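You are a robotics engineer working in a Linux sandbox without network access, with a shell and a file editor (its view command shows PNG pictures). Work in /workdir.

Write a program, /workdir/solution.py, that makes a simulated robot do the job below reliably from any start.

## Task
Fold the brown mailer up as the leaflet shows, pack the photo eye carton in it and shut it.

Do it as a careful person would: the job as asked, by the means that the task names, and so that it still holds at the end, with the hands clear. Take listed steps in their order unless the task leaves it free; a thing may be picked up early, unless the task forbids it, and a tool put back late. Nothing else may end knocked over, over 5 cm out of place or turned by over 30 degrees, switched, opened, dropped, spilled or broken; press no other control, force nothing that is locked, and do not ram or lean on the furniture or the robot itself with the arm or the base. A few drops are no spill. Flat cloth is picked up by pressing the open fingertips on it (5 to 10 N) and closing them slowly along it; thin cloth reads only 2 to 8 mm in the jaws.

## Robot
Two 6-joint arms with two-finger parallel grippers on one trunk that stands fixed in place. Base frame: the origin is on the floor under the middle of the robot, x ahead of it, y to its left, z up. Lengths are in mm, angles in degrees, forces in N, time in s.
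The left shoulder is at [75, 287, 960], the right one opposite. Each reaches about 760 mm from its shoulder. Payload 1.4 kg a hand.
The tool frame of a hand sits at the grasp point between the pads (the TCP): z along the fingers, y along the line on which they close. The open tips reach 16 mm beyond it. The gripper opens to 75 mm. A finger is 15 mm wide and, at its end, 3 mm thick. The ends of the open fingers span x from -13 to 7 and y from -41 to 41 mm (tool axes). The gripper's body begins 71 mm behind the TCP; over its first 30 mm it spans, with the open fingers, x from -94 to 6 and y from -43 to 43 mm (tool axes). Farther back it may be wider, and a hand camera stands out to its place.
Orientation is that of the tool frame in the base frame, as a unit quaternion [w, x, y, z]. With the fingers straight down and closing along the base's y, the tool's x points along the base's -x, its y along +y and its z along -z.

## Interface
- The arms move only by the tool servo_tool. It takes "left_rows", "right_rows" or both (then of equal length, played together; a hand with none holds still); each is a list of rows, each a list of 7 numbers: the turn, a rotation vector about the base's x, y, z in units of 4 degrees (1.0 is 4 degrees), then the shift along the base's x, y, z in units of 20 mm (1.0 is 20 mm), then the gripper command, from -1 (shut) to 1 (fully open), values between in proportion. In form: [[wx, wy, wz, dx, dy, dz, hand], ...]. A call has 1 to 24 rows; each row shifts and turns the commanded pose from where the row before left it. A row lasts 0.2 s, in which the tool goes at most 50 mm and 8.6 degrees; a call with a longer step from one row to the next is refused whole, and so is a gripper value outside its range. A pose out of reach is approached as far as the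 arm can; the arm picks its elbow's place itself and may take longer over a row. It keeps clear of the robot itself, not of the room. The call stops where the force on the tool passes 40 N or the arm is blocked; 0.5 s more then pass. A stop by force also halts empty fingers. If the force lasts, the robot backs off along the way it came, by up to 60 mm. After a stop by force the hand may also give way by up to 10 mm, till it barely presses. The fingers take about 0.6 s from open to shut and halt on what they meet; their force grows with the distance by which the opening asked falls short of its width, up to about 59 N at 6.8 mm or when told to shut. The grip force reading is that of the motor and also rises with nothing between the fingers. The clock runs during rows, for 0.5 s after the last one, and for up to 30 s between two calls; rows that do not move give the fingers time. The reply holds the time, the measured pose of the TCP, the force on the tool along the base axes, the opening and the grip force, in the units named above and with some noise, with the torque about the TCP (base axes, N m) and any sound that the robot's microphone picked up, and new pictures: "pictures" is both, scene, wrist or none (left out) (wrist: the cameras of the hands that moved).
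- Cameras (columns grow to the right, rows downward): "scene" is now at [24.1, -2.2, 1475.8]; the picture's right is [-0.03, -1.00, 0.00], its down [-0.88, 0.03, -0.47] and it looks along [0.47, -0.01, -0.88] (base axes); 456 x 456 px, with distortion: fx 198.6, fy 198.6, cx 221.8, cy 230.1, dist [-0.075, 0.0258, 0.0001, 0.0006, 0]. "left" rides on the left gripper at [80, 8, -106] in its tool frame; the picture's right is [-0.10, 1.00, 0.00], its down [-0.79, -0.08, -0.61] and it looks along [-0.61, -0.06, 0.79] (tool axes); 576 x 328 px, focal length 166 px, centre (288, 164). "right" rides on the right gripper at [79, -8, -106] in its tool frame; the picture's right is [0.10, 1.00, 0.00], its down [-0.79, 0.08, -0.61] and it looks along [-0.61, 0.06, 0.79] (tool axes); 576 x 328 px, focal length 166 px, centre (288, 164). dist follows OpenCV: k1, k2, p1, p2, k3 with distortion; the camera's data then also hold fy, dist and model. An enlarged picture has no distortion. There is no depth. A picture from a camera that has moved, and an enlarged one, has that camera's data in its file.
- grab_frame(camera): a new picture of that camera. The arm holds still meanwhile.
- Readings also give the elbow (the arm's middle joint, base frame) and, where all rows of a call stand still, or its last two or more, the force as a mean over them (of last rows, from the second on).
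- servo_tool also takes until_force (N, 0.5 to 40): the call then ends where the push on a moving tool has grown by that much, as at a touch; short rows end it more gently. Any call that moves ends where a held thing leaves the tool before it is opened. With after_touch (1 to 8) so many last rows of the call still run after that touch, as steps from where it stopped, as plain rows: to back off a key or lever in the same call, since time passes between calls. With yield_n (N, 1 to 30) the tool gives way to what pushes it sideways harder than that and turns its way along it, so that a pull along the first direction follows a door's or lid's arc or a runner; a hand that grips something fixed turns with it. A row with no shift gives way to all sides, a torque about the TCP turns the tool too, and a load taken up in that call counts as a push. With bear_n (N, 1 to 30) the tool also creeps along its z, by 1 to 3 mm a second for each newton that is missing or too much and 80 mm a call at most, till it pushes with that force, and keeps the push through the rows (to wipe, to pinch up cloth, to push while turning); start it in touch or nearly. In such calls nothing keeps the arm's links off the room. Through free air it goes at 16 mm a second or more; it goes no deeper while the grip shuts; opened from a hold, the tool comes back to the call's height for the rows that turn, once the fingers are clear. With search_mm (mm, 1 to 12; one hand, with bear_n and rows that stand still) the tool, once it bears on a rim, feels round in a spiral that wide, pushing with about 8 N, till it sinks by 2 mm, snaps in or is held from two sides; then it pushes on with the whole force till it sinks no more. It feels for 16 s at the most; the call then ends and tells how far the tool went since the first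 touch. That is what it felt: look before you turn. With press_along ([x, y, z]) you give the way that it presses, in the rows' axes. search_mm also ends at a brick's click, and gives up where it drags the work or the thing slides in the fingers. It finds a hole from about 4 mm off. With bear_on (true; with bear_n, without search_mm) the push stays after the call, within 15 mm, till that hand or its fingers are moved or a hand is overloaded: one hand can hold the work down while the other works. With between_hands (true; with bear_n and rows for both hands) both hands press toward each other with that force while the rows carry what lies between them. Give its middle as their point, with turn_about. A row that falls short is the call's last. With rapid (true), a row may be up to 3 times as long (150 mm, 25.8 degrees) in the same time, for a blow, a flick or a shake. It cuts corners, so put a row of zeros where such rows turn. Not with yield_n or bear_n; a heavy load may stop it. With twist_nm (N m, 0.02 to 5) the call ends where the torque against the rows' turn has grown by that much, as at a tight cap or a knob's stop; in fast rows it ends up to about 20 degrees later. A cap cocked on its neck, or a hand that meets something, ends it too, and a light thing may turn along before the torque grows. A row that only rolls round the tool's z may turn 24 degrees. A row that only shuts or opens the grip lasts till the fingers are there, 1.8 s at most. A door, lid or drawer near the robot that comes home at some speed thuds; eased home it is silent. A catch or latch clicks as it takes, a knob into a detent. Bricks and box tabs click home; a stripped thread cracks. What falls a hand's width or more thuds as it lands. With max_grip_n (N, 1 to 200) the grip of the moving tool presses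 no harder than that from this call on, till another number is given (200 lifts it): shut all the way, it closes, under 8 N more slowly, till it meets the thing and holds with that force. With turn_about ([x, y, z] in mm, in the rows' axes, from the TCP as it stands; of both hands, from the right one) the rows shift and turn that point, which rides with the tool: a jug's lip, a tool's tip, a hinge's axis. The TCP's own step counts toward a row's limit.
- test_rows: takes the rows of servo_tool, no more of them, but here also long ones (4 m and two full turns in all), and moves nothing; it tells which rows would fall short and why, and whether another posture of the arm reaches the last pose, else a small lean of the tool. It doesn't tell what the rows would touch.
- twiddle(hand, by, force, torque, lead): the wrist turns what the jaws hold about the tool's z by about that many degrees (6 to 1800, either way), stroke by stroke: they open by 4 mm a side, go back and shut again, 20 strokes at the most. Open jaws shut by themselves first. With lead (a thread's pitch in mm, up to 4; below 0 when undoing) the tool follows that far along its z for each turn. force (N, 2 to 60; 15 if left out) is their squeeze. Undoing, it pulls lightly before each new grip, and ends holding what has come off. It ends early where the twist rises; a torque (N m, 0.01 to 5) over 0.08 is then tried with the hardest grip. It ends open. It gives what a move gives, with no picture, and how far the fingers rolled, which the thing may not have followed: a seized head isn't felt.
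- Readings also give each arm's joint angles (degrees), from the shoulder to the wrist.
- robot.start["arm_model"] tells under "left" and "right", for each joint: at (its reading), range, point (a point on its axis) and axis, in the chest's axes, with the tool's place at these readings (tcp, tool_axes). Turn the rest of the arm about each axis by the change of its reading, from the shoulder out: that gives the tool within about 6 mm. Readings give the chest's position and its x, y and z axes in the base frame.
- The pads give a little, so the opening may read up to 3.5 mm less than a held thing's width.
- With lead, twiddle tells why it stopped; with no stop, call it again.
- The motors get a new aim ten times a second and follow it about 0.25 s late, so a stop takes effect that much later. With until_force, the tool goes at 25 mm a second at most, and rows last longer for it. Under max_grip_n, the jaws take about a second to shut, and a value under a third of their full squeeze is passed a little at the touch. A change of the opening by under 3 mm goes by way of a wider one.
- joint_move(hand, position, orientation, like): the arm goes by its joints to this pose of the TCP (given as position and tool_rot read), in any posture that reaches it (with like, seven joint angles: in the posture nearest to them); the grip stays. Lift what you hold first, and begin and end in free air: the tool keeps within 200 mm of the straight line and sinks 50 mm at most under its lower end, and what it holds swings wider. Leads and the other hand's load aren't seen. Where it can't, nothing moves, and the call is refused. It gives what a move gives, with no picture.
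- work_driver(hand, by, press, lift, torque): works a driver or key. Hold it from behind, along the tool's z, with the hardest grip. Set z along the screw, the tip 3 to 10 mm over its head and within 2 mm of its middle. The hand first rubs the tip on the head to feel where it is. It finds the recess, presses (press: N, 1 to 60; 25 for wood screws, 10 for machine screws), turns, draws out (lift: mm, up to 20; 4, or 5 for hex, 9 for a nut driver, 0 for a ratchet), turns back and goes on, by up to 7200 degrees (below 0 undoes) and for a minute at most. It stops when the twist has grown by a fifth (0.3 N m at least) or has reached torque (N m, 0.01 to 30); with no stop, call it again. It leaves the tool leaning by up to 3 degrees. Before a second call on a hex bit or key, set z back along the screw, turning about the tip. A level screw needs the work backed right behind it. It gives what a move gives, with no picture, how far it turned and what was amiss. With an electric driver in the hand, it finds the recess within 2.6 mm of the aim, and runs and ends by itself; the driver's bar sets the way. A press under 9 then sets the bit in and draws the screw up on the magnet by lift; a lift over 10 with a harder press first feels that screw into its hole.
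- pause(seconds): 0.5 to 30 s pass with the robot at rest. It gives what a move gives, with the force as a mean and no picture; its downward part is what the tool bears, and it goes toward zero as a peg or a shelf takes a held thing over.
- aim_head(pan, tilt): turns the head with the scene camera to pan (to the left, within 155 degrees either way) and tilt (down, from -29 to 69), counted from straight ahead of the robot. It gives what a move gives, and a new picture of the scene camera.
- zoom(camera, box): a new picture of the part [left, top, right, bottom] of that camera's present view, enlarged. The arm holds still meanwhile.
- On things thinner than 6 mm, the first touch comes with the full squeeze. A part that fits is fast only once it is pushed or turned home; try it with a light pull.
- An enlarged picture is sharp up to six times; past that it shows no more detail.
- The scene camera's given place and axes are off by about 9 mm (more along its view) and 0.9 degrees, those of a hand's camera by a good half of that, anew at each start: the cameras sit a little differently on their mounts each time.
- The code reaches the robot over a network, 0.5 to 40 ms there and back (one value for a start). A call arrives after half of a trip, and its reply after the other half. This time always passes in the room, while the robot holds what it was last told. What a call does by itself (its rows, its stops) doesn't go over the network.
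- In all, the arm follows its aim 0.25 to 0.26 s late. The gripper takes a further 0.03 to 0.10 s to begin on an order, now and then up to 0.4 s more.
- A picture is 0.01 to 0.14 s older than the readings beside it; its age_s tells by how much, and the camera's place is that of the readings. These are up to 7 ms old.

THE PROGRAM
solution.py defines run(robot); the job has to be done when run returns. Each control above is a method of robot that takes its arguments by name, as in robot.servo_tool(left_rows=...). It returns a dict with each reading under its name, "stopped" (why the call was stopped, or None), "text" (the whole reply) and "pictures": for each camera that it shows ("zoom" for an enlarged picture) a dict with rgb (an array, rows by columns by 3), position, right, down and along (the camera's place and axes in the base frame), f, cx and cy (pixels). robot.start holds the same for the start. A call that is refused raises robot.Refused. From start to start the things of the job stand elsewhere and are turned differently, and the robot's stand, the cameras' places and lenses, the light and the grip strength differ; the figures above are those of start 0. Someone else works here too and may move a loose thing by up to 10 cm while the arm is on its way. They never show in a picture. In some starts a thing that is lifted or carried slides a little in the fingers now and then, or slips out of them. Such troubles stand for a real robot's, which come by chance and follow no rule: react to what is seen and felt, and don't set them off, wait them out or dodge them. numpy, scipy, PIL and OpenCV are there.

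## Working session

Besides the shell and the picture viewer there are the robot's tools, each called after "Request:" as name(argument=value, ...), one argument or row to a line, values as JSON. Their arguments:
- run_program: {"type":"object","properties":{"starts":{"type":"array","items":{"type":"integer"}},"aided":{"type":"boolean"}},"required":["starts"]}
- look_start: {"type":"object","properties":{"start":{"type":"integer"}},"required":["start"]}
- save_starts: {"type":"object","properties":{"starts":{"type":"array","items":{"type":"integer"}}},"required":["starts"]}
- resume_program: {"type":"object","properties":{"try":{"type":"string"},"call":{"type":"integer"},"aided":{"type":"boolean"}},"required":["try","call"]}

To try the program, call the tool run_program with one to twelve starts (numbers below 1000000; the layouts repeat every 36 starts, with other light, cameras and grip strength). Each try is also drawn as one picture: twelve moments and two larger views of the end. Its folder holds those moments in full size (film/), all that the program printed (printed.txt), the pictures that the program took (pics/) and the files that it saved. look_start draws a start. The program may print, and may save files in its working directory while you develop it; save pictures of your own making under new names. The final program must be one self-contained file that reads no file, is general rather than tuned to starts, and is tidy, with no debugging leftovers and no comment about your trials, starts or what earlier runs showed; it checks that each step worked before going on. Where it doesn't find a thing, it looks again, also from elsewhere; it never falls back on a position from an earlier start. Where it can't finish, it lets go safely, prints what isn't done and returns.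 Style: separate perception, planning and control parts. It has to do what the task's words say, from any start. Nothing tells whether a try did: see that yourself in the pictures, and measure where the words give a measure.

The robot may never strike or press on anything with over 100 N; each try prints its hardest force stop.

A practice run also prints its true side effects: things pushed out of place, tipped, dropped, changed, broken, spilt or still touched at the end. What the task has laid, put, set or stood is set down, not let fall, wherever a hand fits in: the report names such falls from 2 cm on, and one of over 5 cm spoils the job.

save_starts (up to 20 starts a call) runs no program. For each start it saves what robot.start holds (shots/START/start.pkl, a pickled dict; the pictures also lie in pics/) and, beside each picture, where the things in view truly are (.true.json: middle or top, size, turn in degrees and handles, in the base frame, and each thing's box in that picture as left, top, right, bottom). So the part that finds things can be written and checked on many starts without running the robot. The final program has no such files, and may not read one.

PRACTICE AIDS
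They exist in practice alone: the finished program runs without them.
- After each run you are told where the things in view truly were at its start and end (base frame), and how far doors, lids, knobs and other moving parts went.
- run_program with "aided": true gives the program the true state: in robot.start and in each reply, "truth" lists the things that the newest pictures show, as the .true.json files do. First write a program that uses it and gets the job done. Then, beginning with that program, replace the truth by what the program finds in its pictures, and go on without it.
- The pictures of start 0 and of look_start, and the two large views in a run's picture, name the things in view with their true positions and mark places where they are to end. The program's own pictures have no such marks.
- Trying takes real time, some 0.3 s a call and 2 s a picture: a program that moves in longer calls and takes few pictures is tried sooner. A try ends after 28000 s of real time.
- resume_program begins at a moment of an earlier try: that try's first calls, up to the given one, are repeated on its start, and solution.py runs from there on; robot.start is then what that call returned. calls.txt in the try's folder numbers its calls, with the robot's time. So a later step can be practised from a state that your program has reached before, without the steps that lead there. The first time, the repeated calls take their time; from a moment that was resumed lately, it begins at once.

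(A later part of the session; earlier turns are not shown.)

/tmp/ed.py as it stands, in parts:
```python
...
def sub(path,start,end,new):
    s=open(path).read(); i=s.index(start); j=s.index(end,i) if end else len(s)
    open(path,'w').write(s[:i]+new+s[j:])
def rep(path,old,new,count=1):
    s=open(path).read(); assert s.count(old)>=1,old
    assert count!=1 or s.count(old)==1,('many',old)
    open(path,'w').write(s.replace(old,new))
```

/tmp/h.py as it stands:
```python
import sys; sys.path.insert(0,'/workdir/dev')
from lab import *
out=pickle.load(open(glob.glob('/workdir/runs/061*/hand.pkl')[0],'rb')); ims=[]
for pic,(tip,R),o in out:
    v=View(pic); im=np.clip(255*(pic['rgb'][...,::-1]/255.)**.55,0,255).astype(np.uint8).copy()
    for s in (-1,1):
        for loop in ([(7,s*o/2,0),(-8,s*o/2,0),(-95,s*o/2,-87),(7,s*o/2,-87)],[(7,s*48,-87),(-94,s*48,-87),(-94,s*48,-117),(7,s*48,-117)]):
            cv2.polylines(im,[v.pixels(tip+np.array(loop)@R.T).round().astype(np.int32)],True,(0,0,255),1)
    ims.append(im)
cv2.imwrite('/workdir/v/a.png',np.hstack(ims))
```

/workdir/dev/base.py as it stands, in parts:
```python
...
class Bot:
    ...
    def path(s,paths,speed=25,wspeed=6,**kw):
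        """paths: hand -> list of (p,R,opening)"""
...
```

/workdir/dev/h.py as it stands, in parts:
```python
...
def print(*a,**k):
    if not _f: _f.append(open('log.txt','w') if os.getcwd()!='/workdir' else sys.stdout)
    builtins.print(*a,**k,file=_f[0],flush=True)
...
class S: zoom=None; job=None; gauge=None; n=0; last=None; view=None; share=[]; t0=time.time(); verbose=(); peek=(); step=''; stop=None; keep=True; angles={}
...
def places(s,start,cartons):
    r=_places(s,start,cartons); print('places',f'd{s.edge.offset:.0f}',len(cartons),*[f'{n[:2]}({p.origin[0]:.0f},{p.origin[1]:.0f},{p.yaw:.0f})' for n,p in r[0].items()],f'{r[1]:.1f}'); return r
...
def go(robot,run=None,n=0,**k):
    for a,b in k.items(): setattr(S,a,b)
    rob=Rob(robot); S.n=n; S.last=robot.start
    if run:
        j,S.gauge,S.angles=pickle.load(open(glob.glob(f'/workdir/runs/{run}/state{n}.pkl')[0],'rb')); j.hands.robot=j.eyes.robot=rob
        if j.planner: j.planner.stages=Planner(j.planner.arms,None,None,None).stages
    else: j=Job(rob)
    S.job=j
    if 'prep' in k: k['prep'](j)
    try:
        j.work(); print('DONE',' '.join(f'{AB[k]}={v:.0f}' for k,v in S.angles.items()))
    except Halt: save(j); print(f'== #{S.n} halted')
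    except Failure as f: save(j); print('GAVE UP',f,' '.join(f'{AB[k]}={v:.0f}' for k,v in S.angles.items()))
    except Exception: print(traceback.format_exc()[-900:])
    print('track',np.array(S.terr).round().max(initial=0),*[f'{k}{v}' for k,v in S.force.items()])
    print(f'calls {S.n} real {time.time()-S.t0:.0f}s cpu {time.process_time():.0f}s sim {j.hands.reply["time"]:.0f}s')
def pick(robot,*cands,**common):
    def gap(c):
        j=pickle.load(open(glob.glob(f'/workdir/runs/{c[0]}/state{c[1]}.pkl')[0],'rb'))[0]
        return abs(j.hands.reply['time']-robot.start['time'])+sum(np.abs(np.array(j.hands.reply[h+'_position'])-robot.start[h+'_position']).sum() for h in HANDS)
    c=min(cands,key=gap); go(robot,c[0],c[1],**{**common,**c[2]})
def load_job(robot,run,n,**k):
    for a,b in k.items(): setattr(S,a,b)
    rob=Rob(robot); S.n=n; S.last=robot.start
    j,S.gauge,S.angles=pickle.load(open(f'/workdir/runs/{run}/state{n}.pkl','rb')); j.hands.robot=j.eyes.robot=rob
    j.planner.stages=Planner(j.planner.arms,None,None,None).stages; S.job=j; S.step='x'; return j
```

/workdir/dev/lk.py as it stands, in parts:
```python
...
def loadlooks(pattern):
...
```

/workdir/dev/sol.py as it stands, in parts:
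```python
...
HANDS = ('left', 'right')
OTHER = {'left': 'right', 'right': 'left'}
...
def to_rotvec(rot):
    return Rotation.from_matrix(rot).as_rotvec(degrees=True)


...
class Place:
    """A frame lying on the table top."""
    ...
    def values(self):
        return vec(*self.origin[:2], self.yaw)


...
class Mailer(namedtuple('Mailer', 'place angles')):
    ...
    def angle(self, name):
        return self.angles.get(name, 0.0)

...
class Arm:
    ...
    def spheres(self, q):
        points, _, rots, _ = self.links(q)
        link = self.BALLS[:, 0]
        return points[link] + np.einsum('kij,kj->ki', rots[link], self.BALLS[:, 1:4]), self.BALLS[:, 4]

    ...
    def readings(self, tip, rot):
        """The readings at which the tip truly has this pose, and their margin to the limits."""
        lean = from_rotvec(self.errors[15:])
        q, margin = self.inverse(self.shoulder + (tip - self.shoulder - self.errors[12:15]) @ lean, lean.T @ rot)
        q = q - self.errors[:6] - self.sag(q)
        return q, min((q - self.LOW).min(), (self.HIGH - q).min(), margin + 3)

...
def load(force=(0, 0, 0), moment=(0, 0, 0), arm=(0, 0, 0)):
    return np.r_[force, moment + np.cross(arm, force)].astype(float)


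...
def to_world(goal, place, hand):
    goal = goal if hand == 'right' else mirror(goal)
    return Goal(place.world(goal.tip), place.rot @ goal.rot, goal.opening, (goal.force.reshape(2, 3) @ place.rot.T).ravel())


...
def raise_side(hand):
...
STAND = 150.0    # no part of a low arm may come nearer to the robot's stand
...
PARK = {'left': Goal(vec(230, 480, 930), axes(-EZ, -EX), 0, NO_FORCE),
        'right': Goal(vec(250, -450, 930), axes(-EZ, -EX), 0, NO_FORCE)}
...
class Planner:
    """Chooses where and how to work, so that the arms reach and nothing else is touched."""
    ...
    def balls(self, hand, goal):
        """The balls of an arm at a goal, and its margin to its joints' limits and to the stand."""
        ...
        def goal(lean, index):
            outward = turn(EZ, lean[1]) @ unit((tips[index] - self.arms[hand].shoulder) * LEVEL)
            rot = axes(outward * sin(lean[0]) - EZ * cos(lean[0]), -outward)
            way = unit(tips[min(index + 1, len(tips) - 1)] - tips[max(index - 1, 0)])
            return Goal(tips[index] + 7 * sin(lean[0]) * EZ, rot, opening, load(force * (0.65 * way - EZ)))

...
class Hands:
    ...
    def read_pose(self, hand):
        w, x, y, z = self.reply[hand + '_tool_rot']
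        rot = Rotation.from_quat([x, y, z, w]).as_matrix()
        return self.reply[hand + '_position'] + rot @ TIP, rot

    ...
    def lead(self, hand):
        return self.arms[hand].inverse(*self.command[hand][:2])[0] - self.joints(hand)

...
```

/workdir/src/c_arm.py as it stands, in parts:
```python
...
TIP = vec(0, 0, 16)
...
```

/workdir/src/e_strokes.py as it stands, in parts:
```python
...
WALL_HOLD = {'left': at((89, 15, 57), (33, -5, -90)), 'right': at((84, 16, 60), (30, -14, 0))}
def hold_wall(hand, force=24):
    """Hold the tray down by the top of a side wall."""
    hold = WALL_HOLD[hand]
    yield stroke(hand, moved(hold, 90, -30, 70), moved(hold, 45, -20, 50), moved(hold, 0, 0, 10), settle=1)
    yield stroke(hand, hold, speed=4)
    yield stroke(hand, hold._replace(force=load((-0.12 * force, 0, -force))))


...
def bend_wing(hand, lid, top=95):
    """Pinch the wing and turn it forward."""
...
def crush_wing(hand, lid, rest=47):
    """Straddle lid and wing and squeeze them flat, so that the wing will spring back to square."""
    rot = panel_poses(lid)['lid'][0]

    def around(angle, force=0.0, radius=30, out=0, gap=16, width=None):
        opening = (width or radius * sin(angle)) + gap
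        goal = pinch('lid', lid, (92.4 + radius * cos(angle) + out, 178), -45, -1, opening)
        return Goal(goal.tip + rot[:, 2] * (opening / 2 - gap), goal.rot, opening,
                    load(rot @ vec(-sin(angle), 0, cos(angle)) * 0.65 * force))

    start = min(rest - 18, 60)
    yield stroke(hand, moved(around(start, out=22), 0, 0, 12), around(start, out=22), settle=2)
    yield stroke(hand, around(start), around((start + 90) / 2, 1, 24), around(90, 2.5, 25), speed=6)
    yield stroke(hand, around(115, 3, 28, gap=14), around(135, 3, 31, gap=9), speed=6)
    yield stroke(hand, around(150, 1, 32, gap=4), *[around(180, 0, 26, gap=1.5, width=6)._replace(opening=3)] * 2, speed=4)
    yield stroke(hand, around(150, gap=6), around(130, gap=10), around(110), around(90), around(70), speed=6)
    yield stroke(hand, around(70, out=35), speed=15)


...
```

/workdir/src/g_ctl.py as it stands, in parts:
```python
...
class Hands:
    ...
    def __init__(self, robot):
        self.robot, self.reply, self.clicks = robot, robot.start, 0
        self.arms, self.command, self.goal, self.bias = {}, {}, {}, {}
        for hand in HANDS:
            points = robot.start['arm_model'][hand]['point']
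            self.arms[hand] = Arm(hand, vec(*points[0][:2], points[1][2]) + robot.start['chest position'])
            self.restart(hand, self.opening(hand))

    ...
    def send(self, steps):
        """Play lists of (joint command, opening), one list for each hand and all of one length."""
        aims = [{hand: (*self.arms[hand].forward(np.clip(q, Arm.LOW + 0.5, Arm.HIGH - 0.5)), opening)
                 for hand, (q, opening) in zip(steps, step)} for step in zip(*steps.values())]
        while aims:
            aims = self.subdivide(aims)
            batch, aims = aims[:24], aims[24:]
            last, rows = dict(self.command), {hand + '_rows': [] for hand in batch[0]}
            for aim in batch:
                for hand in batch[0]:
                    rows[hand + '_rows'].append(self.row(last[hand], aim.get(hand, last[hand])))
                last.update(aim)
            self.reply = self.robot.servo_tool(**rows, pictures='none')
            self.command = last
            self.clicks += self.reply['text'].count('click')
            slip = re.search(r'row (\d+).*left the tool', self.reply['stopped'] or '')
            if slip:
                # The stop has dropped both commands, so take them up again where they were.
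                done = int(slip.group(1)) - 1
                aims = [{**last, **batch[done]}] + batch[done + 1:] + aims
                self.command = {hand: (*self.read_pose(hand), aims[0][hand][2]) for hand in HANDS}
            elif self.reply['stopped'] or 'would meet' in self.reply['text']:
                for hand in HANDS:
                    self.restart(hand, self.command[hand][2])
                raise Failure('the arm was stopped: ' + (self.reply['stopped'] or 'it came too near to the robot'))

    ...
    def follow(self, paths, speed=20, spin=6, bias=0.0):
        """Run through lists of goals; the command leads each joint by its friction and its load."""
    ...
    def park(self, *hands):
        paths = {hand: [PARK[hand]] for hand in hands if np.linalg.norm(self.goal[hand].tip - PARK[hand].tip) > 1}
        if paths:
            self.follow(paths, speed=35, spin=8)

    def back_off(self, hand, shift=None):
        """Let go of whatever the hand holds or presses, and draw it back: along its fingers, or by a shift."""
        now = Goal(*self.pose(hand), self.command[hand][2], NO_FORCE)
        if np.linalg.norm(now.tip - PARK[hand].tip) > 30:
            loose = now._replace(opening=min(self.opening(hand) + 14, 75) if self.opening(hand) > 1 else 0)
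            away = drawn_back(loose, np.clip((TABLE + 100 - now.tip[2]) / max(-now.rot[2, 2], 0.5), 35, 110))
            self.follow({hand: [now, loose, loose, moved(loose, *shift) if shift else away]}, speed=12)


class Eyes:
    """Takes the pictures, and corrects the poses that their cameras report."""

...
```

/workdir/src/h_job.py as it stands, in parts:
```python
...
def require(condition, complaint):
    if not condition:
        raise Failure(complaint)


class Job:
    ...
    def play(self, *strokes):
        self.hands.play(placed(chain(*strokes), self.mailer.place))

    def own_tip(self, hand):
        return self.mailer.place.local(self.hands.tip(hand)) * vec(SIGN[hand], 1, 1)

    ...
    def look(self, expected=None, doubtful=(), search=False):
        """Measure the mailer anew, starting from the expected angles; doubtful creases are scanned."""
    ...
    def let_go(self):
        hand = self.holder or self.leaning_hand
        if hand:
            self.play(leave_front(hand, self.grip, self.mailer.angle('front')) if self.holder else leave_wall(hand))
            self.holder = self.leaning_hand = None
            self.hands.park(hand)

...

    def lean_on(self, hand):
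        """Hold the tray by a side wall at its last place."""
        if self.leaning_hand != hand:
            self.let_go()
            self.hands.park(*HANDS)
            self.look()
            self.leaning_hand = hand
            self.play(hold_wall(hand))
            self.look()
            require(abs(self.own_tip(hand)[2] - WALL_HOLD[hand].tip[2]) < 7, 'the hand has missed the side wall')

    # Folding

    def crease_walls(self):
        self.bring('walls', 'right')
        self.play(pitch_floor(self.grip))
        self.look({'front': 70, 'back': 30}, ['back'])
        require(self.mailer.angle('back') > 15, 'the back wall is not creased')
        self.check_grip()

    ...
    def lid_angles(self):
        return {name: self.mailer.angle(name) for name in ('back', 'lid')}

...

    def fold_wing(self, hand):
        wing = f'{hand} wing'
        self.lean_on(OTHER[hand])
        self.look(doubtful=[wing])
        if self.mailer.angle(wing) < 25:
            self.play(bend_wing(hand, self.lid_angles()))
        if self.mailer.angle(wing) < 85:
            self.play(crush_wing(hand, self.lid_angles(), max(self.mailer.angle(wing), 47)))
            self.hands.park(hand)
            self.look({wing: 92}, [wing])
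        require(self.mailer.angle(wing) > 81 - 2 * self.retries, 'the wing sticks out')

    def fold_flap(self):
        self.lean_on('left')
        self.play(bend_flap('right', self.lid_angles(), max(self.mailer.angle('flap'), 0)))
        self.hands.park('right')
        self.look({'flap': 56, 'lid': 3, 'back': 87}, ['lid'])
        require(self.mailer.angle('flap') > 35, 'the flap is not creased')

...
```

```bash
cd /workdir && for s in 47 49 48; do echo "--- $s"; sed -n '/== .* tuck_ears_l/,/== .* pack/p' runs/130_start$s/log.txt | cut -c1-140; done; cat src/c_arm.py | sed -n 1,139p
```

```text
--- 47
== #172 tuck_ears_l t352
#173 look pinch_front 0.92 err[0.3 0.8]-0.2 mv[-0. -1.]0 
#183 look pinch_front 0.83 err[0.6 0.8]-0.3 mv[ 1. -0.]-0 F86/90
#187 look bring 0.91 err[-0.   0.8]-0.4 mv[ 1. -4.]0 F90/90
#206 look tuck_ears 0.94 err[-0.   0.8]-0.1 mv[0. 1.]-1 B75/73 LF80/79 LB75/?
== #206 lock_side_l t422
#209 look lock_side 0.91 err[-0.4  1. ]-0.2 mv[ 1. -3.]-2 Lo17/?
   #229 ! heard: click, click
#232 look lock_side 0.88 err[-0.2  0.9]-0.2 mv[1. 1.]-0 B86/85 LF90/90 LB90/? Lo89/90
== #232 tuck_ears_r t508
#236 look pinch_front 0.88 err[0.1 0.8]-0.1 mv[-0. -1.]0 
#243 look pinch_front 0.79 err[-0.4  0.8]0.0 mv[-1. -0.]0 F87/90
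#247 look bring 0.73 err[-0.5  1.8]-0.1 mv[-1. -4.]1 F88/91
#263 look tuck_ears 0.75 err[-0.6  1.5]-0.3 mv[ 1. -1.]1 B85/84 RF81/82 RB80/?
== #263 lock_side_r t589
#266 look lock_side 0.71 err[-1.2  1.9]0.0 mv[-1. -4.]2 Ro18/?
#298 look lock_side 0.62 err[-0.5  1.8]-0.2 mv[-1. -0.]1 B89/89 RF81/? RB81/? Ro46/47 Rt43/57 Ri62/5
Trouble in the step "lock the side wall on the right": the tabs have not clicked home.
#304 look attempt 0.63 err[-0.7  1.8]-0.2 mv[ 1. -2.]0 
#305 look pinch_front 0.63 err[-0.7  1.9]-0.2 mv[ 1. -2.]0 
#312 look pinch_front 0.65 err[-0.8  1.5]-0.2 mv[ 1. -0.]0 F89/90 Ri62/5
   #322 ! heard: click, click
#325 look lock_side 0.68 err[-0.4  1.9]-0.1 mv[-2. -1.]1 B89/88 RF90/90 RB89/? Ro89/?
== #325 pack t771
--- 49
== #177 tuck_ears_l t570
#178 look pinch_front 0.94 err[0.2 0.9]-0.4 mv[-0. -1.]0 
#187 look pinch_front 0.83 err[0.3 1.1]-0.2 mv[2. 8.]-0 F88/88
#190 look bring 0.81 err[0.4 0.7]-0.5 mv[-1. -1.]0 F87/90
#206 look tuck_ears 0.87 err[-0.   0.6]-0.0 mv[ 0. -0.]-0 B74/73 LF83/81 LB79/?
== #206 lock_side_l t636
#209 look lock_side 0.86 err[0.2 0.5]-0.2 mv[ 6. -4.]-1 Lo19/?
#237 look lock_side 0.77 err[0.2 0.5]-0.5 mv[12.  2.]-2 B81/80 LF81/? LB81/? Lo35/36 Lt48/64 Li62/2
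Trouble in the step "lock the side wall on the left": the tabs have not clicked home.
#243 look attempt 0.86 err[0.2 0.4]-0.2 mv[1. 0.]1 Lt48/64 Li62/1
#244 look pinch_front 0.86 err[0.2 0.4]-0.2 mv[-0. -0.]0 Lt49/64 Li62/1
#254 look pinch_front 0.79 err[-0.   0.5]-0.1 mv[2. 0.]-0 F90/90 Li61/1
#257 look bring 0.75 err[-0.8  0.5]-0.3 mv[2. 1.]-0 F89/90
#279 look lock_side 0.75 err[0.2 0.1]-0.2 mv[2. 2.]-0 B79/79 LF81/84 LB81/? Lo51/51 Li62/0
Trouble in the step "lock the side wall on the left": the tabs have not clicked home.
#285 look attempt 0.86 err[0.3 0.4]-0.2 mv[ 0. -0.]1 Li62/0
#286 look pinch_front 0.86 err[0.4 0.4]-0.2 mv[-0. -0.]0 Li62/0
#295 look pinch_front 0.73 err[0.1 0.3]-0.2 mv[3. 1.]-0 F89/89
   #305 ! heard: click, click
#308 look lock_side 0.75 err[0.3 0.8]-0.4 mv[ 1. -0.]-0 B84/84 LF90/90 LB90/? Lo89/90
== #308 tuck_ears_r t927
#312 look pinch_front 0.90 err[0.2 0.9]-0.4 mv[-0. -1.]0 
#319 look pinch_front 0.81 err[-0.   0.6]-0.4 mv[-1. -0.]0 F89/90
#323 look bring 0.90 err[-0.1  0.8]-0.1 mv[-4. -4.]0 F90/91
#339 look tuck_ears 0.91 err[-0.1  0.7]-0.1 mv[ 0. -0.]0 B84/84 RF81/81 RB82/?
== #339 lock_side_r t1014
#342 look lock_side 0.88 err[-0.3  0.9]0.0 mv[-6. -2.]1 Ro20/?
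   #357 ! heard: click, click
#360 look lock_side 0.90 err[-0.1  1.2]-0.1 mv[-3.  1.]-0 B87/87 RF89/90 RB90/? Ro89/?
== #360 pack t1086
--- 48
== #179 tuck_ears_l t576
#180 look pinch_front 0.97 err[0.  0.1]0.2 mv[ 0. -0.]-0 
#188 look pinch_front 0.94 err[-0.3 -0.2]-0.1 mv[1. 5.]-1 F88/89
#191 look bring 0.85 err[-0.4 -0.1]-0.2 mv[ 1. -3.]0 F87/91
#205 look tuck_ears 0.85 err[-0.5  0. ]-0.2 mv[1. 1.]-0 B76/74 LF81/81 LB78/?
== #205 lock_side_l t639
#208 look lock_side 0.92 err[-0.5 -0.1]-0.3 mv[ 5. -3.]-2 Lo18/?
   #221 ! heard: click, click
#224 look lock_side 0.83 err[-0.4 -0.1]0.1 mv[1. 1.]-0 B89/88 LF90/90 LB90/? Lo89/90
== #224 tuck_ears_r t693
#228 look pinch_front 0.88 err[-0.2 -0.5]-0.1 mv[ 1. -2.]-1 
#235 look pinch_front 0.81 err[-0.7 -0.1]-0.2 mv[ 0. -1.]0 F88/89
#239 look bring 0.70 err[-0.5  0.2]-0.0 mv[-0. -4.]0 F87/90
#254 look tuck_ears 0.68 err[-0.  0.]-0.1 mv[-0.  1.]1 B87/87 RF81/82 RB80/?
== #254 lock_side_r t767
#260 look lock_side 0.42 0.39 0.46 0.48 err[-1.4  1.4]0.8 mv[-2. -7.]1 Ro11/?
Trouble in the step "lock the side wall on the right": the side wall is not creased.
#266 look attempt 0.65 err[-0.4  0.3]-0.3 mv[ 1. -2.]-0 
#267 look pinch_front 0.66 err[-0.5  0.2]-0.3 mv[ 0. -0.]0 
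#274 look pinch_front 0.70 err[-0.6 -0. ]-0.1 mv[ 1. -2.]-0 F89/90
   #289 ! heard: click, click
#292 look lock_side 0.65 err[-0.3  0.1]-0.2 mv[-1.  1.]1 B89/89 RF89/90 RB90/? Ro89/?
== #292 pack t885


# ---------------------------------------------------------------------------- model: the arms
# An arm's pose is that of its tip: the point midway between the ends of its fingers.

TIP = vec(0, 0, 16)
NO_FORCE = np.zeros(6)
Sighting = namedtuple('Sighting', 'joints lead mount position rot weight')


class Arm:
    """Kinematics of one arm, and the errors between what its motors read and where it truly is."""
    LOW = vec(-148, -88, 2, -88, 2, -118)
    HIGH = vec(173, 118, 175, 88, 178, 118)
    LINKS = np.array([[20, 0, 0], [0, 0, 264], [-60, 0, 245], [0, 0, 74], [0, 0, 0], [44, 0, 182.3]])
    CENTRES = np.array([[0, 0, 0], [0, 0, 132], [-54, 0, 122], [0, 0, 55], [0, 0, 35], [0, 0, 90]])
    MASSES = vec(0.15, 1.47, 0.98, 0.47, 0.4, 0.8)
    STIFFNESS = vec(80, 80, 80, 10, 10, 10)            # N m per radian
    FRICTION = vec(0.37, 0.47, 0.4, 0.62, 0.65, 0.62)  # lead of the command that starts an unloaded joint
    BINDING = vec(0.086, 0.086, 0.086, 0.38, 0.38, 0.38)  # and its growth for each N m of load
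    SAG = vec(0, 0.039, 0.084, 0.254, 0.579, 0)        # degrees per N m of weight
    PLAY = vec(0.175, 0.071, 0.031, 0.05, 0.104, 0.062)
    # Balls that cover the arm: link, middle in the link's frame, radius.
    BALLS = np.array([
        (1, 0, 0, 130, 45), (1, 0, 0, 200, 45), (2, 0, 0, 0, 60), (2, -55, 0, 40, 52), (2, -60, 0, 100, 42),
        (2, -60, 0, 150, 40), (2, -60, 0, 200, 38), (2, -60, 0, 245, 38), (3, -42, 0, 28, 34), (3, -45, 0, 74, 33),
        (3, -72, 0, 74, 37), (4, 0, 0, -12, 35), (4, 0, 0, 25, 32), (4, 0, 0, 55, 33),
        *[(5, x, y, 95, 26) for x in (-30, 0, 30) for y in (-27, 27)], (5, 12, 0, 130, 32), (5, 36, 0, 160, 16),
        (5, 55, 0, 45, 12), (5, 90, 0, 50, 12), (5, 126, 0, 55, 24)])
    # Unknown at the start: joint offsets, camera shift and turn, shoulder shift and turn.
    USUAL = vec(*[0] * 16, -0.75, 0)
    SPREAD = vec(0.5, 0.5, 0.5, 2.5, 2, 1.5, 4, 4, 4, 0.5, 0.5, 0.5, 16, 14, 8, 0.3, 0.4, 1)

    def __init__(self, hand, shoulder):
        self.sign, self.shoulder = SIGN[hand], np.asarray(shoulder, float)
        self.errors, self.sightings = self.USUAL.copy(), []

    def links(self, q):
        """Each joint's point and axis and each link's orientation, then the tip."""
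        s, point, rot = self.sign, self.shoulder, np.eye(3)
        points, spins, rots = [], [], []
        for axis, angle, link in zip((s * EZ, EY, EY, EY, s * EX, s * EZ), q - vec(0, 0, 0, 0, 90, 0),
                                     self.LINKS):
            points.append(point)
            spins.append(rot @ axis)
            rot = rot @ turn(axis, angle)
            rots.append(rot)
            point = point + rot @ link
        return np.array(points), np.array(spins), np.array(rots), point

    def forward(self, q):
        _, _, rots, tip = self.links(q)
        return tip, rots[-1]

    def spheres(self, q):
        points, _, rots, _ = self.links(q)
        link = self.BALLS[:, 0]
        return points[link] + np.einsum('kij,kj->ki', rots[link], self.BALLS[:, 1:4]), self.BALLS[:, 4]

    def inverse(self, tip, rot):
        """Joint angles for a pose, and how far they are from the nearest limit."""
        wrist = tip - rot @ self.LINKS[5] - self.shoulder
        heading = bearing(wrist)
        r = turn(EZ, -heading) @ rot
        pitch = (bearing((r[2, 2], r[0, 2])) + 60) % 360 - 60
        out, up = np.hypot(*wrist[:2]) - 20 - 74 * sin(pitch), wrist[2] - 74 * cos(pitch)
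        upper, lower, span = 264, np.hypot(60, 245), np.hypot(out, up)
        bend = np.degrees(np.arccos(np.clip((span**2 - upper**2 - lower**2) / (2 * upper * lower), -1, 1)))
        shoulder = bearing((up, out)) - bearing((upper + lower * cos(bend), lower * sin(bend)))
        elbow = bend + bearing((245, 60))
        q = vec(self.sign * heading, shoulder, elbow, pitch - shoulder - elbow,
                90 - self.sign * np.degrees(np.arcsin(np.clip(r[1, 2], -1, 1))),
                self.sign * bearing((r[1, 1], r[1, 0])))
        return q, min((q - self.LOW).min(), (self.HIGH - q).min(), 0.7 * (upper + lower - span))

    def weight(self, q):
        """The torque of the arm's weight about each joint."""
        points, spins, rots, _ = self.links(q)
        centres = points + np.einsum('kij,kj->ki', rots, self.CENTRES)
        mass = np.cumsum(self.MASSES[::-1])[::-1, None]
        moment = np.cumsum((self.MASSES[:, None] * centres)[::-1], 0)[::-1] - mass * points
        return (np.cross(moment, -0.00981 * EZ) * spins).sum(1)

    def sag(self, q):
        return self.SAG * self.weight(q)

    def levers(self, q):
        """The tip's shift for a radian of each joint."""
        points, spins, _, tip = self.links(q)
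        return np.cross(spins, tip - points)

    def torques(self, q, load):
        """The joint torques in N m at which the tip gives out this force and this moment in N mm."""
        points, spins, _, tip = self.links(q)
        return (np.cross(spins, tip - points) @ load[:3] + spins @ load[3:]) / 1000

    def give(self, q, load):
        """The lead of the command over the joints that makes the tip give out this load."""
        return np.degrees(self.torques(q, load) / self.STIFFNESS)

    def friction(self, q, load=NO_FORCE):
        return self.FRICTION + self.BINDING * np.abs(self.weight(q) - self.torques(q, load))

    def bearable(self, q, load):
        """The load, scaled down till the lead that it takes does not count as a blocked arm."""
        if np.linalg.norm(load[:3]) < 12:
            return load
        (tip0, rot0), (tip1, rot1) = self.forward(q), self.forward(q + self.give(q, load))
        return load * min(1, 88 / np.linalg.norm(tip1 - tip0), 13 / np.linalg.norm(to_rotvec(rot1 @ rot0.T)))

    def true_pose(self, q, lead, errors=None):
        """Where the tip truly is at these readings; lead is the command less the reading."""
        errors = self.errors if errors is None else errors
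        tip, rot = self.forward(q + errors[:6] + self.sag(q) - self.PLAY * np.clip(lead / self.friction(q), -1, 1))
        lean = from_rotvec(errors[15:])
        return self.shoulder + errors[12:15] + lean @ (tip - self.shoulder), lean @ rot

    def readings(self, tip, rot):
        """The readings at which the tip truly has this pose, and their margin to the limits."""
        lean = from_rotvec(self.errors[15:])
        q, margin = self.inverse(self.shoulder + (tip - self.shoulder - self.errors[12:15]) @ lean, lean.T @ rot)
        q = q - self.errors[:6] - self.sag(q)
        return q, min((q - self.LOW).min(), (self.HIGH - q).min(), margin + 3)

    def camera_pose(self, q, lead, mount, errors=None):
        errors = self.errors if errors is None else errors
        tip, rot = self.true_pose(q, lead, errors)
        return tip + rot @ (mount[0] + errors[6:9]), rot @ from_rotvec(errors[9:12]) @ mount[1]

    def learn(self, sightings):
        """Fit the errors to measured poses of the hand's camera."""
        def misfit(errors):
            rows = [(errors - self.USUAL) / self.SPREAD]
            for seen in sightings:
                position, rot = self.camera_pose(seen.joints, seen.lead, seen.mount, errors)
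                rows.append(seen.weight @ np.r_[position - seen.position, to_rotvec(rot @ seen.rot.T)])
            return np.concatenate(rows)

        self.errors = least_squares(misfit, self.errors, x_scale=self.SPREAD, max_nfev=4).x
```

```bash
cd /workdir && cat > dev/tsync.py <<'EOF'
import sys; sys.path.insert(0,'/workdir/dev')
from h import *
for run in sys.argv[1:]:
    print(run)
    for f in sorted(glob.glob(f'/workdir/runs/{run}/state*.pkl'),key=lambda f:int(re.findall(r'\d+',f)[-1])):
        j=pickle.load(open(f,'rb'))[0]; H=j.hands
        out=[]
        for h in HANDS:
            if np.linalg.norm(H.goal[h].tip-PARK[h].tip)<1:
                p,R=H.read_pose(h); out.append(f"{h[0]} {H.command[h][0]-p} {to_rotvec(H.command[h][1]@R.T)} lead{H.lead(h)}")
        if out: print(' ',f.split('state')[-1][:-4],*out)
EOF
python3 dev/tsync.py 130_start41 130_start40 130_start51
```

```text
130_start41
  6 l [3.2 9.7 0.9] [ 0.9 -0.3 -2. ] lead[-0.5  0.9 -1.2 -0.5  0.5 -2.5] r [-1.3 -1.4 -0.3] [-0.6 -1.1  0.6] lead[-0.4 -1.3  1.2 -1.1 -0.1 -1. ]
  50 l [0.8 0.7 1.8] [ 0.   0.5 -0.3] lead[ 0.3  0.5 -0.9  0.7  0.3  0. ] r [-1.5 -2.8  1.1] [-0.2  1.   1. ] lead[-0.   0.7 -0.8  0.8  0.8 -1. ]
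  59 l [ 0.3 -0.7  1.2] [-0.2  0.5 -0.3] lead[ 0.4  0.3 -0.5  0.6  0.3  0.1] r [-0.5 -3.4  7.6] [-1.  -0.6  0.5] lead[-0.3 -0.9 -0.8  0.7  0.5 -0.7]
  184 l [-2.   4.4  2.3] [-0.1  1.5 -0.2] lead[-0.3  1.5 -1.7  1.5  1.  -0.6] r [-5.6 -2.2  1.3] [-0.5  1.6 -1.2] lead[-0.4  0.5 -0.5  1.2  1.2  0.7]
  250 l [1.5 5.9 6.2] [ 1.4 -0.7 -0.4] lead[-0.3 -0.5 -1.   0.2  0.6 -0.7] r [ 7.3  3.9 18. ] [-3.6 -0.3  0.1] lead[ 3.2 -2.  -2.   1.9  2.7  3.3]
130_start40
  6 l [-1.2  4.7  0.6] [-0.4  0.2 -2.1] lead[-0.8  0.6 -0.7  0.5 -0.2 -2.9] r [-4.2  1.7  1.3] [ 0.3 -0.2  0.7] lead[-0.3 -1.1  0.8  0.3 -0.4 -1. ]
  50 l [-2.6  2.9 -0. ] [ 0.1  0.9 -0.5] lead[-0.4  0.5 -0.3  0.4  0.6 -0.9] r [-1.5 -6.  -0.6] [0.2 1.1 1.1] lead[-0.7  1.3 -1.1  0.7  0.6 -1.8]
  212 l [1.1 0.6 3.4] [ 0.5  0.4 -0.6] lead[ 0.6 -0.  -0.7  0.6  0.6 -0.2] r [ 2.  -2.6  5.4] [ 0.4 -1.6  2.6] lead[-0.7 -0.8 -0.7  0.4 -1.2 -3.3]
130_start51
  6 l [0.3 5.5 1.3] [-0.1  0.8 -2.1] lead[-0.3  1.2 -1.4  0.9  0.4 -2.4] r [-0.9 -2.5 -0.2] [-0.2 -1.3  0.6] lead[-0.9 -1.1  0.9 -1.  -0.6 -1.5]
  50 l [0.7 0.4 1.4] [-0.1  0.7 -0.4] lead[ 0.3  0.6 -0.9  0.8  0.3  0. ] r [-0.6 -0.9  1.6] [-0.2  0.9  1.2] lead[ 0.3  0.5 -0.7  0.8  0.7 -0.7]
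  172 l [-3.8  1.4  4.8] [-0.2  1.6  0.5] lead[-0.2  0.7 -1.5  2.1  0.9  0.4] r [-4.7 -2.2  0.2] [-0.1  1.3  0.2] lead[-0.4  0.5 -0.3  0.9  0.8 -0.5]
  320 l [0.2 0.8 0.3] [ 0.2  0.4 -0.5] lead[ 0.2  0.3 -0.3  0.2  0.3 -0.4] r [ 0.2 -3.3  5.1] [-0.5  0.7 -1.3] lead[-0.1  0.7 -1.7  1.3  0.9  1.2]
```

```bash
cd /workdir; cat > dev/tstand.py <<'EOF'
import sys; sys.path.insert(0,'/workdir/dev')
from h import *
from lk import loadlooks
j=pickle.load(open('/workdir/runs/130_start41/state210.pkl','rb'))[0]
print(j.places['left'].values(), j.mailer.place.values(), j.hands.arms['left'].errors, j.hands.arms['left'].shoulder)
for d in loadlooks('130_start41'):
    if d['n'] in (213,231):
        P=Place(*d['est'][0]); print(d['n'],P.values())
        for s in raise_side('left'):
            for g in s.paths['left']:
                w=to_world(g,P,'left'); arm=j.hands.arms['left']; q,l=arm.readings(w.tip,w.rot); c,r=arm.spheres(q)
                m=np.maximum(c[:,0]-STAND,c[:,2]-910)-r; k=m.argmin(); print('  ',q,k,c[k],r[k],f'{m[k]:.0f}', j.planner.balls('left',w)[2].round(2))
EOF
python3 dev/tstand.py; grep -h "would meet" runs/*/log.txt | cut -c1-200 | head
```

```text
[398.   12.8 -60.5] [397.3  11.5 -60.6] [ 0.3 -0.4 -0.1 -3.   0.7  1.4 -2.3  3.  11.3  0.  -0.1 -0.3 -0.  11.3 -0.  -0.1 -0.4 -1.1] [ 60.1 300.1 960. ]
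213 [396.1   9.4 -61. ]
   [-13.   15.4 146.5  14.1  44.1  26.9] 24 [191.1 249.2 921.1] 24 17 1.18
   [-10.7  33.5 147.3  -6.9  44.5  30.1] 24 [194.9 240.7 855.7] 24 21 1.4
   [ -3.7  32.9 146.3 -12.   46.   39.6] 24 [211.2 213.8 859.7] 24 37 2.21
   [ -2.5  27.5 146.1  -7.7  46.3  41.2] 24 [214.6 208.7 879.5] 24 41 2.37
   [  0.1  24.7 145.2  -6.1  47.2  44.5] 24 [221.4 197.7 892.1] 24 47 2.49
   [  4.2  18.4 143.4  -1.   51.   48.9] 24 [229.1 179.  915.6] 24 55 2.63
   [ 13.6  13.6 137.    7.7  63.4  54.2] 24 [241.7 136.9 933.2] 24 68 3.16
   [ 25.1  14.3 126.4  21.3  80.8  60.6] 24 [247.8  82.7 939.8] 24 74 4.05
231 [385.    0.6 -60. ]
   [-11.1  12.  151.9   9.3  44.6  31. ] 24 [175.8 236.5 920.9] 24 2 0.42
   [ -8.7  32.3 152.5 -14.   45.   34.3] 24 [179.7 228.2 855.5] 24 6 0.63
   [ -1.3  31.8 151.2 -18.8  47.   44.1] 24 [196.4 201.6 859.3] 24 22 1.47
   [ -0.   25.9 151.  -13.9  47.5  45.7] 24 [200.  196.5 879.1] 24 26 1.64
   [  2.6  22.8 149.9 -11.8  48.4  49. ] 24 [207.  185.6 891.7] 24 33 1.99
   [  6.9  16.  147.7  -5.6  52.4  53.2] 24 [215.2 167.1 915.1] 24 41 2.27
   [ 16.4  11.4 140.3   5.   65.1  58.1] 24 [228.5 125.2 932.8] 24 55 2.89
   [ 27.9  12.8 128.5  20.3  82.2  64.3] 24 [235.7  71.2 939.4] 24 62 3.46
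   #49 ! None right hand out of reach, approached as far as the arm can: row 1 (row 1: the arm would meet the robot's body; short by 19.0 mm and 3.0 degrees)
0 650 camback right hand would fall short: row 15, 16, 17, 18, 19, 20, 21, 22, 23 (row 15: the arm would meet the robot's body; short by 12.0 mm and 0.0 degrees; no clear posture reaches the last pose
0 650 camright right hand would fall short: row 21, 22, 23 (row 21: the arm would meet the robot's body; short by 4.0 mm and 0.0 degrees; no clear posture reaches the last pose from here; it does with
0 735 camback right hand would fall short: row 15, 16, 17, 18, 19, 20, 21, 22, 23 (row 15: the arm would meet the robot's body; short by 4.0 mm and 0.0 degrees; no clear posture reaches the last pose 
0 735 camright right hand would fall short: row 20, 21, 22, 23 (row 20: the arm would meet the robot's body; short by 8.0 mm and 0.0 degrees; no clear posture reaches the last pose from here; it does 
0 820 camright right hand would fall short: row 23 (row 23: the arm would meet the robot's body; short by 5.0 mm and 0.0 degrees; no clear posture reaches the last pose from here)
-100 650 camback right hand would fall short: row 15, 16, 17, 18, 19, 20, 21, 22, 23 (row 15: the arm would meet the robot's body; short by 11.0 mm and 0.0 degrees; no clear posture reaches the last p
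-100 650 camright right hand would fall short: row 21, 22, 23 (row 21: the arm would meet the robot's body; short by 4.0 mm and 0.0 degrees; no clear posture reaches the last pose from here; it does w
-100 735 camback right hand would fall short: row 15, 16, 17, 18, 19, 20, 21, 22, 23 (row 15: the arm would meet the robot's body; short by 4.0 mm and 0.0 degrees; no clear posture reaches the last po
-100 735 camright right hand would fall short: row 20, 21, 22, 23 (row 20: the arm would meet the robot's body; short by 8.0 mm and 0.0 degrees; no clear posture reaches the last pose from here; it do
```

```bash
cd /workdir && nproc && cat dev/ed.py && cat > /tmp/e1.py <<'EOF'
import sys; sys.path.insert(0,'/workdir/dev')
from ed import *
E='src/e_strokes.py'; J='src/h_job.py'; G='src/g_ctl.py'
rep(E,"def around(angle, force=0.0, radius=30,","def around(angle, force=0.0, radius=34,")
rep(E,"start = min(rest - 18, 60)","start = min(rest - 12, 65)")
rep(E,"around((start + 90) / 2, 1, 24), around(90, 2.5, 25)","around((start + 90) / 2, 1.5, 31), around(90, 2.5, 30)")
rep(E,"around(115, 3, 28, gap=14), around(135, 3, 31, gap=9)","around(115, 3, 32, gap=14), around(135, 3, 35, gap=9)")
rep(E,"around(150, 1, 32, gap=4), *[around(180, 0, 26,","around(150, 1, 35, gap=4), *[around(180, 0, 29,")
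sub(J,"    def fold_wing(self, hand):","    def fold_flap(self):",'''    def fold_wing(self, hand):
        wing = f'{hand} wing'
        self.lean_on(OTHER[hand])
        self.look(doubtful=[wing])
        for _ in range(4):
            if self.mailer.angle(wing) < 85:
                creased = self.mailer.angle(wing) > 25
                self.play(crush_wing(hand, self.lid_angles(), self.mailer.angle(wing)) if creased
                          else bend_wing(hand, self.lid_angles()))
                self.hands.park(hand)
                self.look({wing: 92 if creased else 47}, [wing, 'lid'])
                self.lean_on(OTHER[hand])
        require(self.mailer.angle(wing) > 81 - 2 * self.retries, 'the wing sticks out')

''')
sub(J,"    def lean_on(self, hand):","    # Folding",'''    def lean_on(self, hand):
        """Hold the tray by the top of a side wall, anew if the hand has slid off."""
        def steady():
            return self.leaning_hand == hand and abs(self.own_tip(hand)[2] - WALL_HOLD[hand].tip[2]) < 7

        if not steady():
            self.let_go()
            self.hands.park(*HANDS)
            self.look()
            self.leaning_hand = hand
            self.play(hold_wall(hand))
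            self.hands.wait(1.5)
            self.look()
            require(steady(), 'the hand has missed the side wall')

''')
rep(G,"        self.robot, self.reply, self.clicks = robot, robot.start, 0\n","        self.robot, self.reply, self.clicks, self.adrift = robot, robot.start, 0, set()\n")
rep(G,"            if slip:\n","            self.adrift.update(HANDS if self.reply['stopped'] or 'would meet' in self.reply['text'] else ())\n            if slip:\n")
rep(G,'''            self.follow(paths, speed=35, spin=8)

    def back_off''','''            self.follow(paths, speed=35, spin=8)
        for hand in sorted(self.adrift.intersection(hands)):
            # A stop leaves the robot's command uncertain; a move to an absolute pose sets it again.
            tip, rot, _ = self.command[hand]
            self.reply = self.robot.joint_move(hand=hand, position=list(map(float, tip - rot @ TIP)),
                                               orientation=list(map(float, np.roll(Rotation.from_matrix(rot).as_quat(), 1))),
                                               like=list(map(float, self.reply[hand + '_joint angles'])))
            self.adrift.remove(hand)

    def wait(self, seconds):
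        self.reply = self.robot.pause(seconds=seconds)

    def back_off''')
rep('src/c_arm.py',"(5, 126, 0, 55, 24)","(5, 128, 0, 55, 31)")
EOF
python3 /tmp/e1.py && python3 build.py && python3 - <<'EOF'
import re
p='/workdir/dev/h.py'; s=open(p).read()
s=s.replace("        if j.planner: j.planner.stages=","        j.hands.__dict__.setdefault('adrift',set())\n        if j.planner: j.planner.stages=")
s=s.replace("    j.planner.stages=Planner(j.planner.arms,None,None,None).stages; S.job=j","    j.hands.__dict__.setdefault('adrift',set()); j.planner.stages=Planner(j.planner.arms,None,None,None).stages; S.job=j")
open(p,'w').write(s)
EOF
cat > solution.py <<'EOF'
import sys; sys.path.insert(0,'/workdir/dev')
from h import *
def run(robot):
    L=dict(peek=('lock_side_l',),only=('Lo','Lt','Li','B','LB','LF'),stop='tuck_ears_r',tries=1)
    R=dict(peek=('lock_side_r',),only=('Ro','Rt','Ri','B','RB','RF'),stop='pack',tries=1)
    W=dict(stop='fold_flap',tries=2)
    pick(robot,('130_start49',206,L),('130_start51',199,L),('130_start47',263,R),('130_start43',336,W),('130_start49',395,W),('130_start37',301,W),('130_start47',363,W),
         ('130_start40',144,dict(peek=('raise_front',),only=('F','B'),stop='tuck_ears_l',tries=2)))
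EOF
```

```text
2
import re
def sub(path,start,end,new):
    s=open(path).read(); i=s.index(start); j=s.index(end,i) if end else len(s)
    open(path,'w').write(s[:i]+new+s[j:])
def rep(path,old,new,count=1):
    s=open(path).read(); assert s.count(old)>=1,old
    assert count!=1 or s.count(old)==1,('many',old)
    open(path,'w').write(s.replace(old,new))
2321 lines
```

Request:
resume_program(
  try="130_start49",
  call=206,
  aided=true,
)

```text
start 49: the program ran to its end; ended at 487 s after 55 calls; force stops 1, the hardest at 40 N; side effects: none; picture: runs/131_start49/film.png
truly, at the start (base frame, mm): brown mailer middle [393.0, 168.0, 731.0], turned -80.0 degrees; photo eye carton middle [558.0, -59.0, 743.0], turned -128.0 degrees; brown mailer inside top [397.0, 168.0, 733.0], turned -80.0 degrees; brown mailer left front ear middle [293.0, 267.0, 731.0], turned to -0.0 degrees (shut 90.0, open 0.0); brown mailer front wall middle [312.0, 154.0, 731.0], turned to 0.0 degrees (shut 90.0, open 0.0); brown mailer left outer wall middle [373.0, 286.0, 731.0], turned to -0.0 degrees (shut 90.0, open 0.0); brown mailer left wall top middle [368.0, 315.0, 731.0], turned to 0.0 degrees (shut 90.0, open 0.0); brown mailer left inner wall middle [363.0, 344.0, 731.0], turned to 0.0 degrees (shut 90.0, open 0.0); brown mailer left back ear middle [454.0, 295.0, 731.0], turned to 0.0 degrees (shut 90.0, open 0.0); brown mailer back wall middle [475.0, 182.0, 731.0], turned to -0.0 degrees (shut 90.0, open 0.0); brown mailer right front ear middle [332.0, 41.0, 731.0], turned to -0.0 degrees (shut 90.0, open 0.0); brown mailer right outer wall middle [414.0, 49.0, 731.0], turned to -0.0 degrees (shut 90.0, open 0.0); brown mailer right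 wall top middle [419.0, 20.0, 731.0], turned to 0.0 degrees (shut 90.0, open 0.0); brown mailer left lid wing middle [540.0, 296.0, 731.0], turned to 0.0 degrees (shut 90.0, open 0.0); brown mailer right back ear middle [493.0, 69.0, 731.0], turned to 0.0 degrees (shut 90.0, open 0.0); brown mailer lid middle [556.0, 196.0, 731.0], turned to -0.0 degrees (shut 90.0, open 0.0)
truly, at the end (base frame, mm): brown mailer middle [416.0, 39.0, 731.0], turned -56.0 degrees; photo eye carton middle [625.0, -146.0, 743.0], turned -139.0 degrees; brown mailer inside top [420.0, 42.0, 733.0], turned -56.0 degrees; leaflet middle [503.0, 535.0, 863.0], turned -27.0 degrees; brown mailer left lid wing middle [418.0, 164.0, 840.0], turned to 0.9 degrees (shut 90.0, open 0.0); brown mailer left inner wall middle [352.0, 134.0, 803.0], turned to 0.9 degrees (shut 90.0, open 0.0); brown mailer left wall top middle [345.0, 143.0, 776.0], turned to 61.4 degrees (shut 90.0, open 0.0); brown mailer left outer wall middle [354.0, 130.0, 752.0], turned to 50.5 degrees (shut 90.0, open 0.0); brown mailer left back ear middle [393.0, 138.0, 760.0], turned to 79.9 degrees (shut 90.0, open 0.0); brown mailer left front ear middle [334.0, 96.0, 760.0], turned to 81.2 degrees (shut 90.0, open 0.0); brown mailer right front ear middle [429.0, -91.0, 756.0], turned to -7.5 degrees (shut 90.0, open 0.0)
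truly, parts that move: brown mailer left front ear turns from 90 (shut) to 0 (open) degrees: -0 at the start, -19.8 to 157.2 on the way, 81.2 at the end; brown mailer front wall turns from 90 (shut) to 0 (open) degrees: 0 at the start, -5.5 to 144.2 on the way, 81.8 at the end; brown mailer left outer wall turns from 90 (shut) to 0 (open) degrees: -0 at the start, -0 to 90.5 on the way, 50.5 at the end; brown mailer left wall top turns from 90 (shut) to 0 (open) degrees: 0 at the start, 0 to 104.4 on the way, 61.4 at the end; brown mailer left inner wall turns from 90 (shut) to 0 (open) degrees: 0 at the start, 0 to 11.1 on the way, 0.9 at the end; brown mailer left back ear turns from 90 (shut) to 0 (open) degrees: 0 at the start, -33.4 to 153.4 on the way, 79.9 at the end; brown mailer back wall turns from 90 (shut) to 0 (open) degrees: -0 at the start, -0 to 151 on the way, 81.7 at the end; brown mailer right front ear turns from 90 (shut) to 0 (open) degrees: -0 at the start, -19.8 to -0 on the way, -7.5 at the end
```

Request:
resume_program(
  try="130_start51",
  call=199,
  aided=true,
)

```text
start 51: the program ran to its end; ended at 441 s after 62 calls; force stops 0; side effects: none; picture: runs/132_start51/film.png
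truly, at the start (base frame, mm): brown mailer middle [346.0, 192.0, 731.0], turned -65.0 degrees; photo eye carton middle [676.0, -93.0, 743.0], turned -143.0 degrees; brown mailer inside top [349.0, 193.0, 733.0], turned -65.0 degrees; brown mailer left outer wall middle [295.0, 301.0, 731.0], turned to -0.0 degrees (shut 90.0, open 0.0); brown mailer left wall top middle [283.0, 328.0, 731.0], turned to 0.0 degrees (shut 90.0, open 0.0); brown mailer left back ear middle [372.0, 330.0, 731.0], turned to 0.0 degrees (shut 90.0, open 0.0); brown mailer left inner wall middle [271.0, 354.0, 731.0], turned to 0.0 degrees (shut 90.0, open 0.0); brown mailer left front ear middle [224.0, 262.0, 731.0], turned to -0.0 degrees (shut 90.0, open 0.0); brown mailer back wall middle [421.0, 227.0, 731.0], turned to -0.0 degrees (shut 90.0, open 0.0); brown mailer left lid wing middle [454.0, 353.0, 731.0], turned to 0.0 degrees (shut 90.0, open 0.0); brown mailer front wall middle [271.0, 157.0, 731.0], turned to 0.0 degrees (shut 90.0, open 0.0); brown mailer lid middle [495.0, 261.0, 731.0], turned to -0.0 degrees (shut 90.0, open 0.0); brown mailer tuck flap middle [566.0, 293.0, 731.0], turned to -0.0 degrees (shut 90.0, open 0.0); brown mailer right back ear middle [468.0, 122.0, 731.0], turned to 0.0 degrees (shut 90.0, open 0.0); brown mailer right outer wall middle [396.0, 83.0, 731.0], turned to -0.0 degrees (shut 90.0, open 0.0); brown mailer right lid wing middle [538.0, 169.0, 731.0], turned to 0.0 degrees (shut 90.0, open 0.0)
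truly, at the end (base frame, mm): brown mailer middle [435.0, 23.0, 731.0], turned -60.0 degrees; photo eye carton middle [676.0, -93.0, 743.0], turned -143.0 degrees; brown mailer inside top [438.0, 25.0, 733.0], turned -60.0 degrees; brown mailer left inner wall middle [363.0, 146.0, 801.0], turned to 1.4 degrees (shut 90.0, open 0.0); brown mailer left wall top middle [370.0, 134.0, 775.0], turned to 9.4 degrees (shut 90.0, open 0.0); brown mailer left lid wing middle [442.0, 144.0, 840.0], turned to 0.4 degrees (shut 90.0, open 0.0); brown mailer left outer wall middle [379.0, 118.0, 752.0], turned to 50.5 degrees (shut 90.0, open 0.0); brown mailer right front ear middle [438.0, -108.0, 756.0], turned to -6.8 degrees (shut 90.0, open 0.0); brown mailer left back ear middle [417.0, 121.0, 759.0], turned to 82.1 degrees (shut 90.0, open 0.0)
truly, parts that move: brown mailer left outer wall turns from 90 (shut) to 0 (open) degrees: -0 at the start, -0 to 90.5 on the way, 50.5 at the end; brown mailer left wall top turns from 90 (shut) to 0 (open) degrees: 0 at the start, 0 to 24 on the way, 9.4 at the end; brown mailer left back ear turns from 90 (shut) to 0 (open) degrees: 0 at the start, -31 to 152.7 on the way, 82.1 at the end; brown mailer left inner wall turns from 90 (shut) to 0 (open) degrees: 0 at the start, 0 to 9.7 on the way, 1.4 at the end; brown mailer left front ear turns from 90 (shut) to 0 (open) degrees: -0 at the start, -19.6 to 155.3 on the way, 80.3 at the end; brown mailer back wall turns from 90 (shut) to 0 (open) degrees: -0 at the start, -0.1 to 150.8 on the way, 84.5 at the end; brown mailer left lid wing turns from 90 (shut) to 0 (open) degrees: 0 at the start, -2.2 to 2.2 on the way, 0.4 at the end; brown mailer front wall turns from 90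 (shut) to 0 (open) degrees: 0 at the start, -6.6 to 143.7 on the way, 82.2 at the end
```

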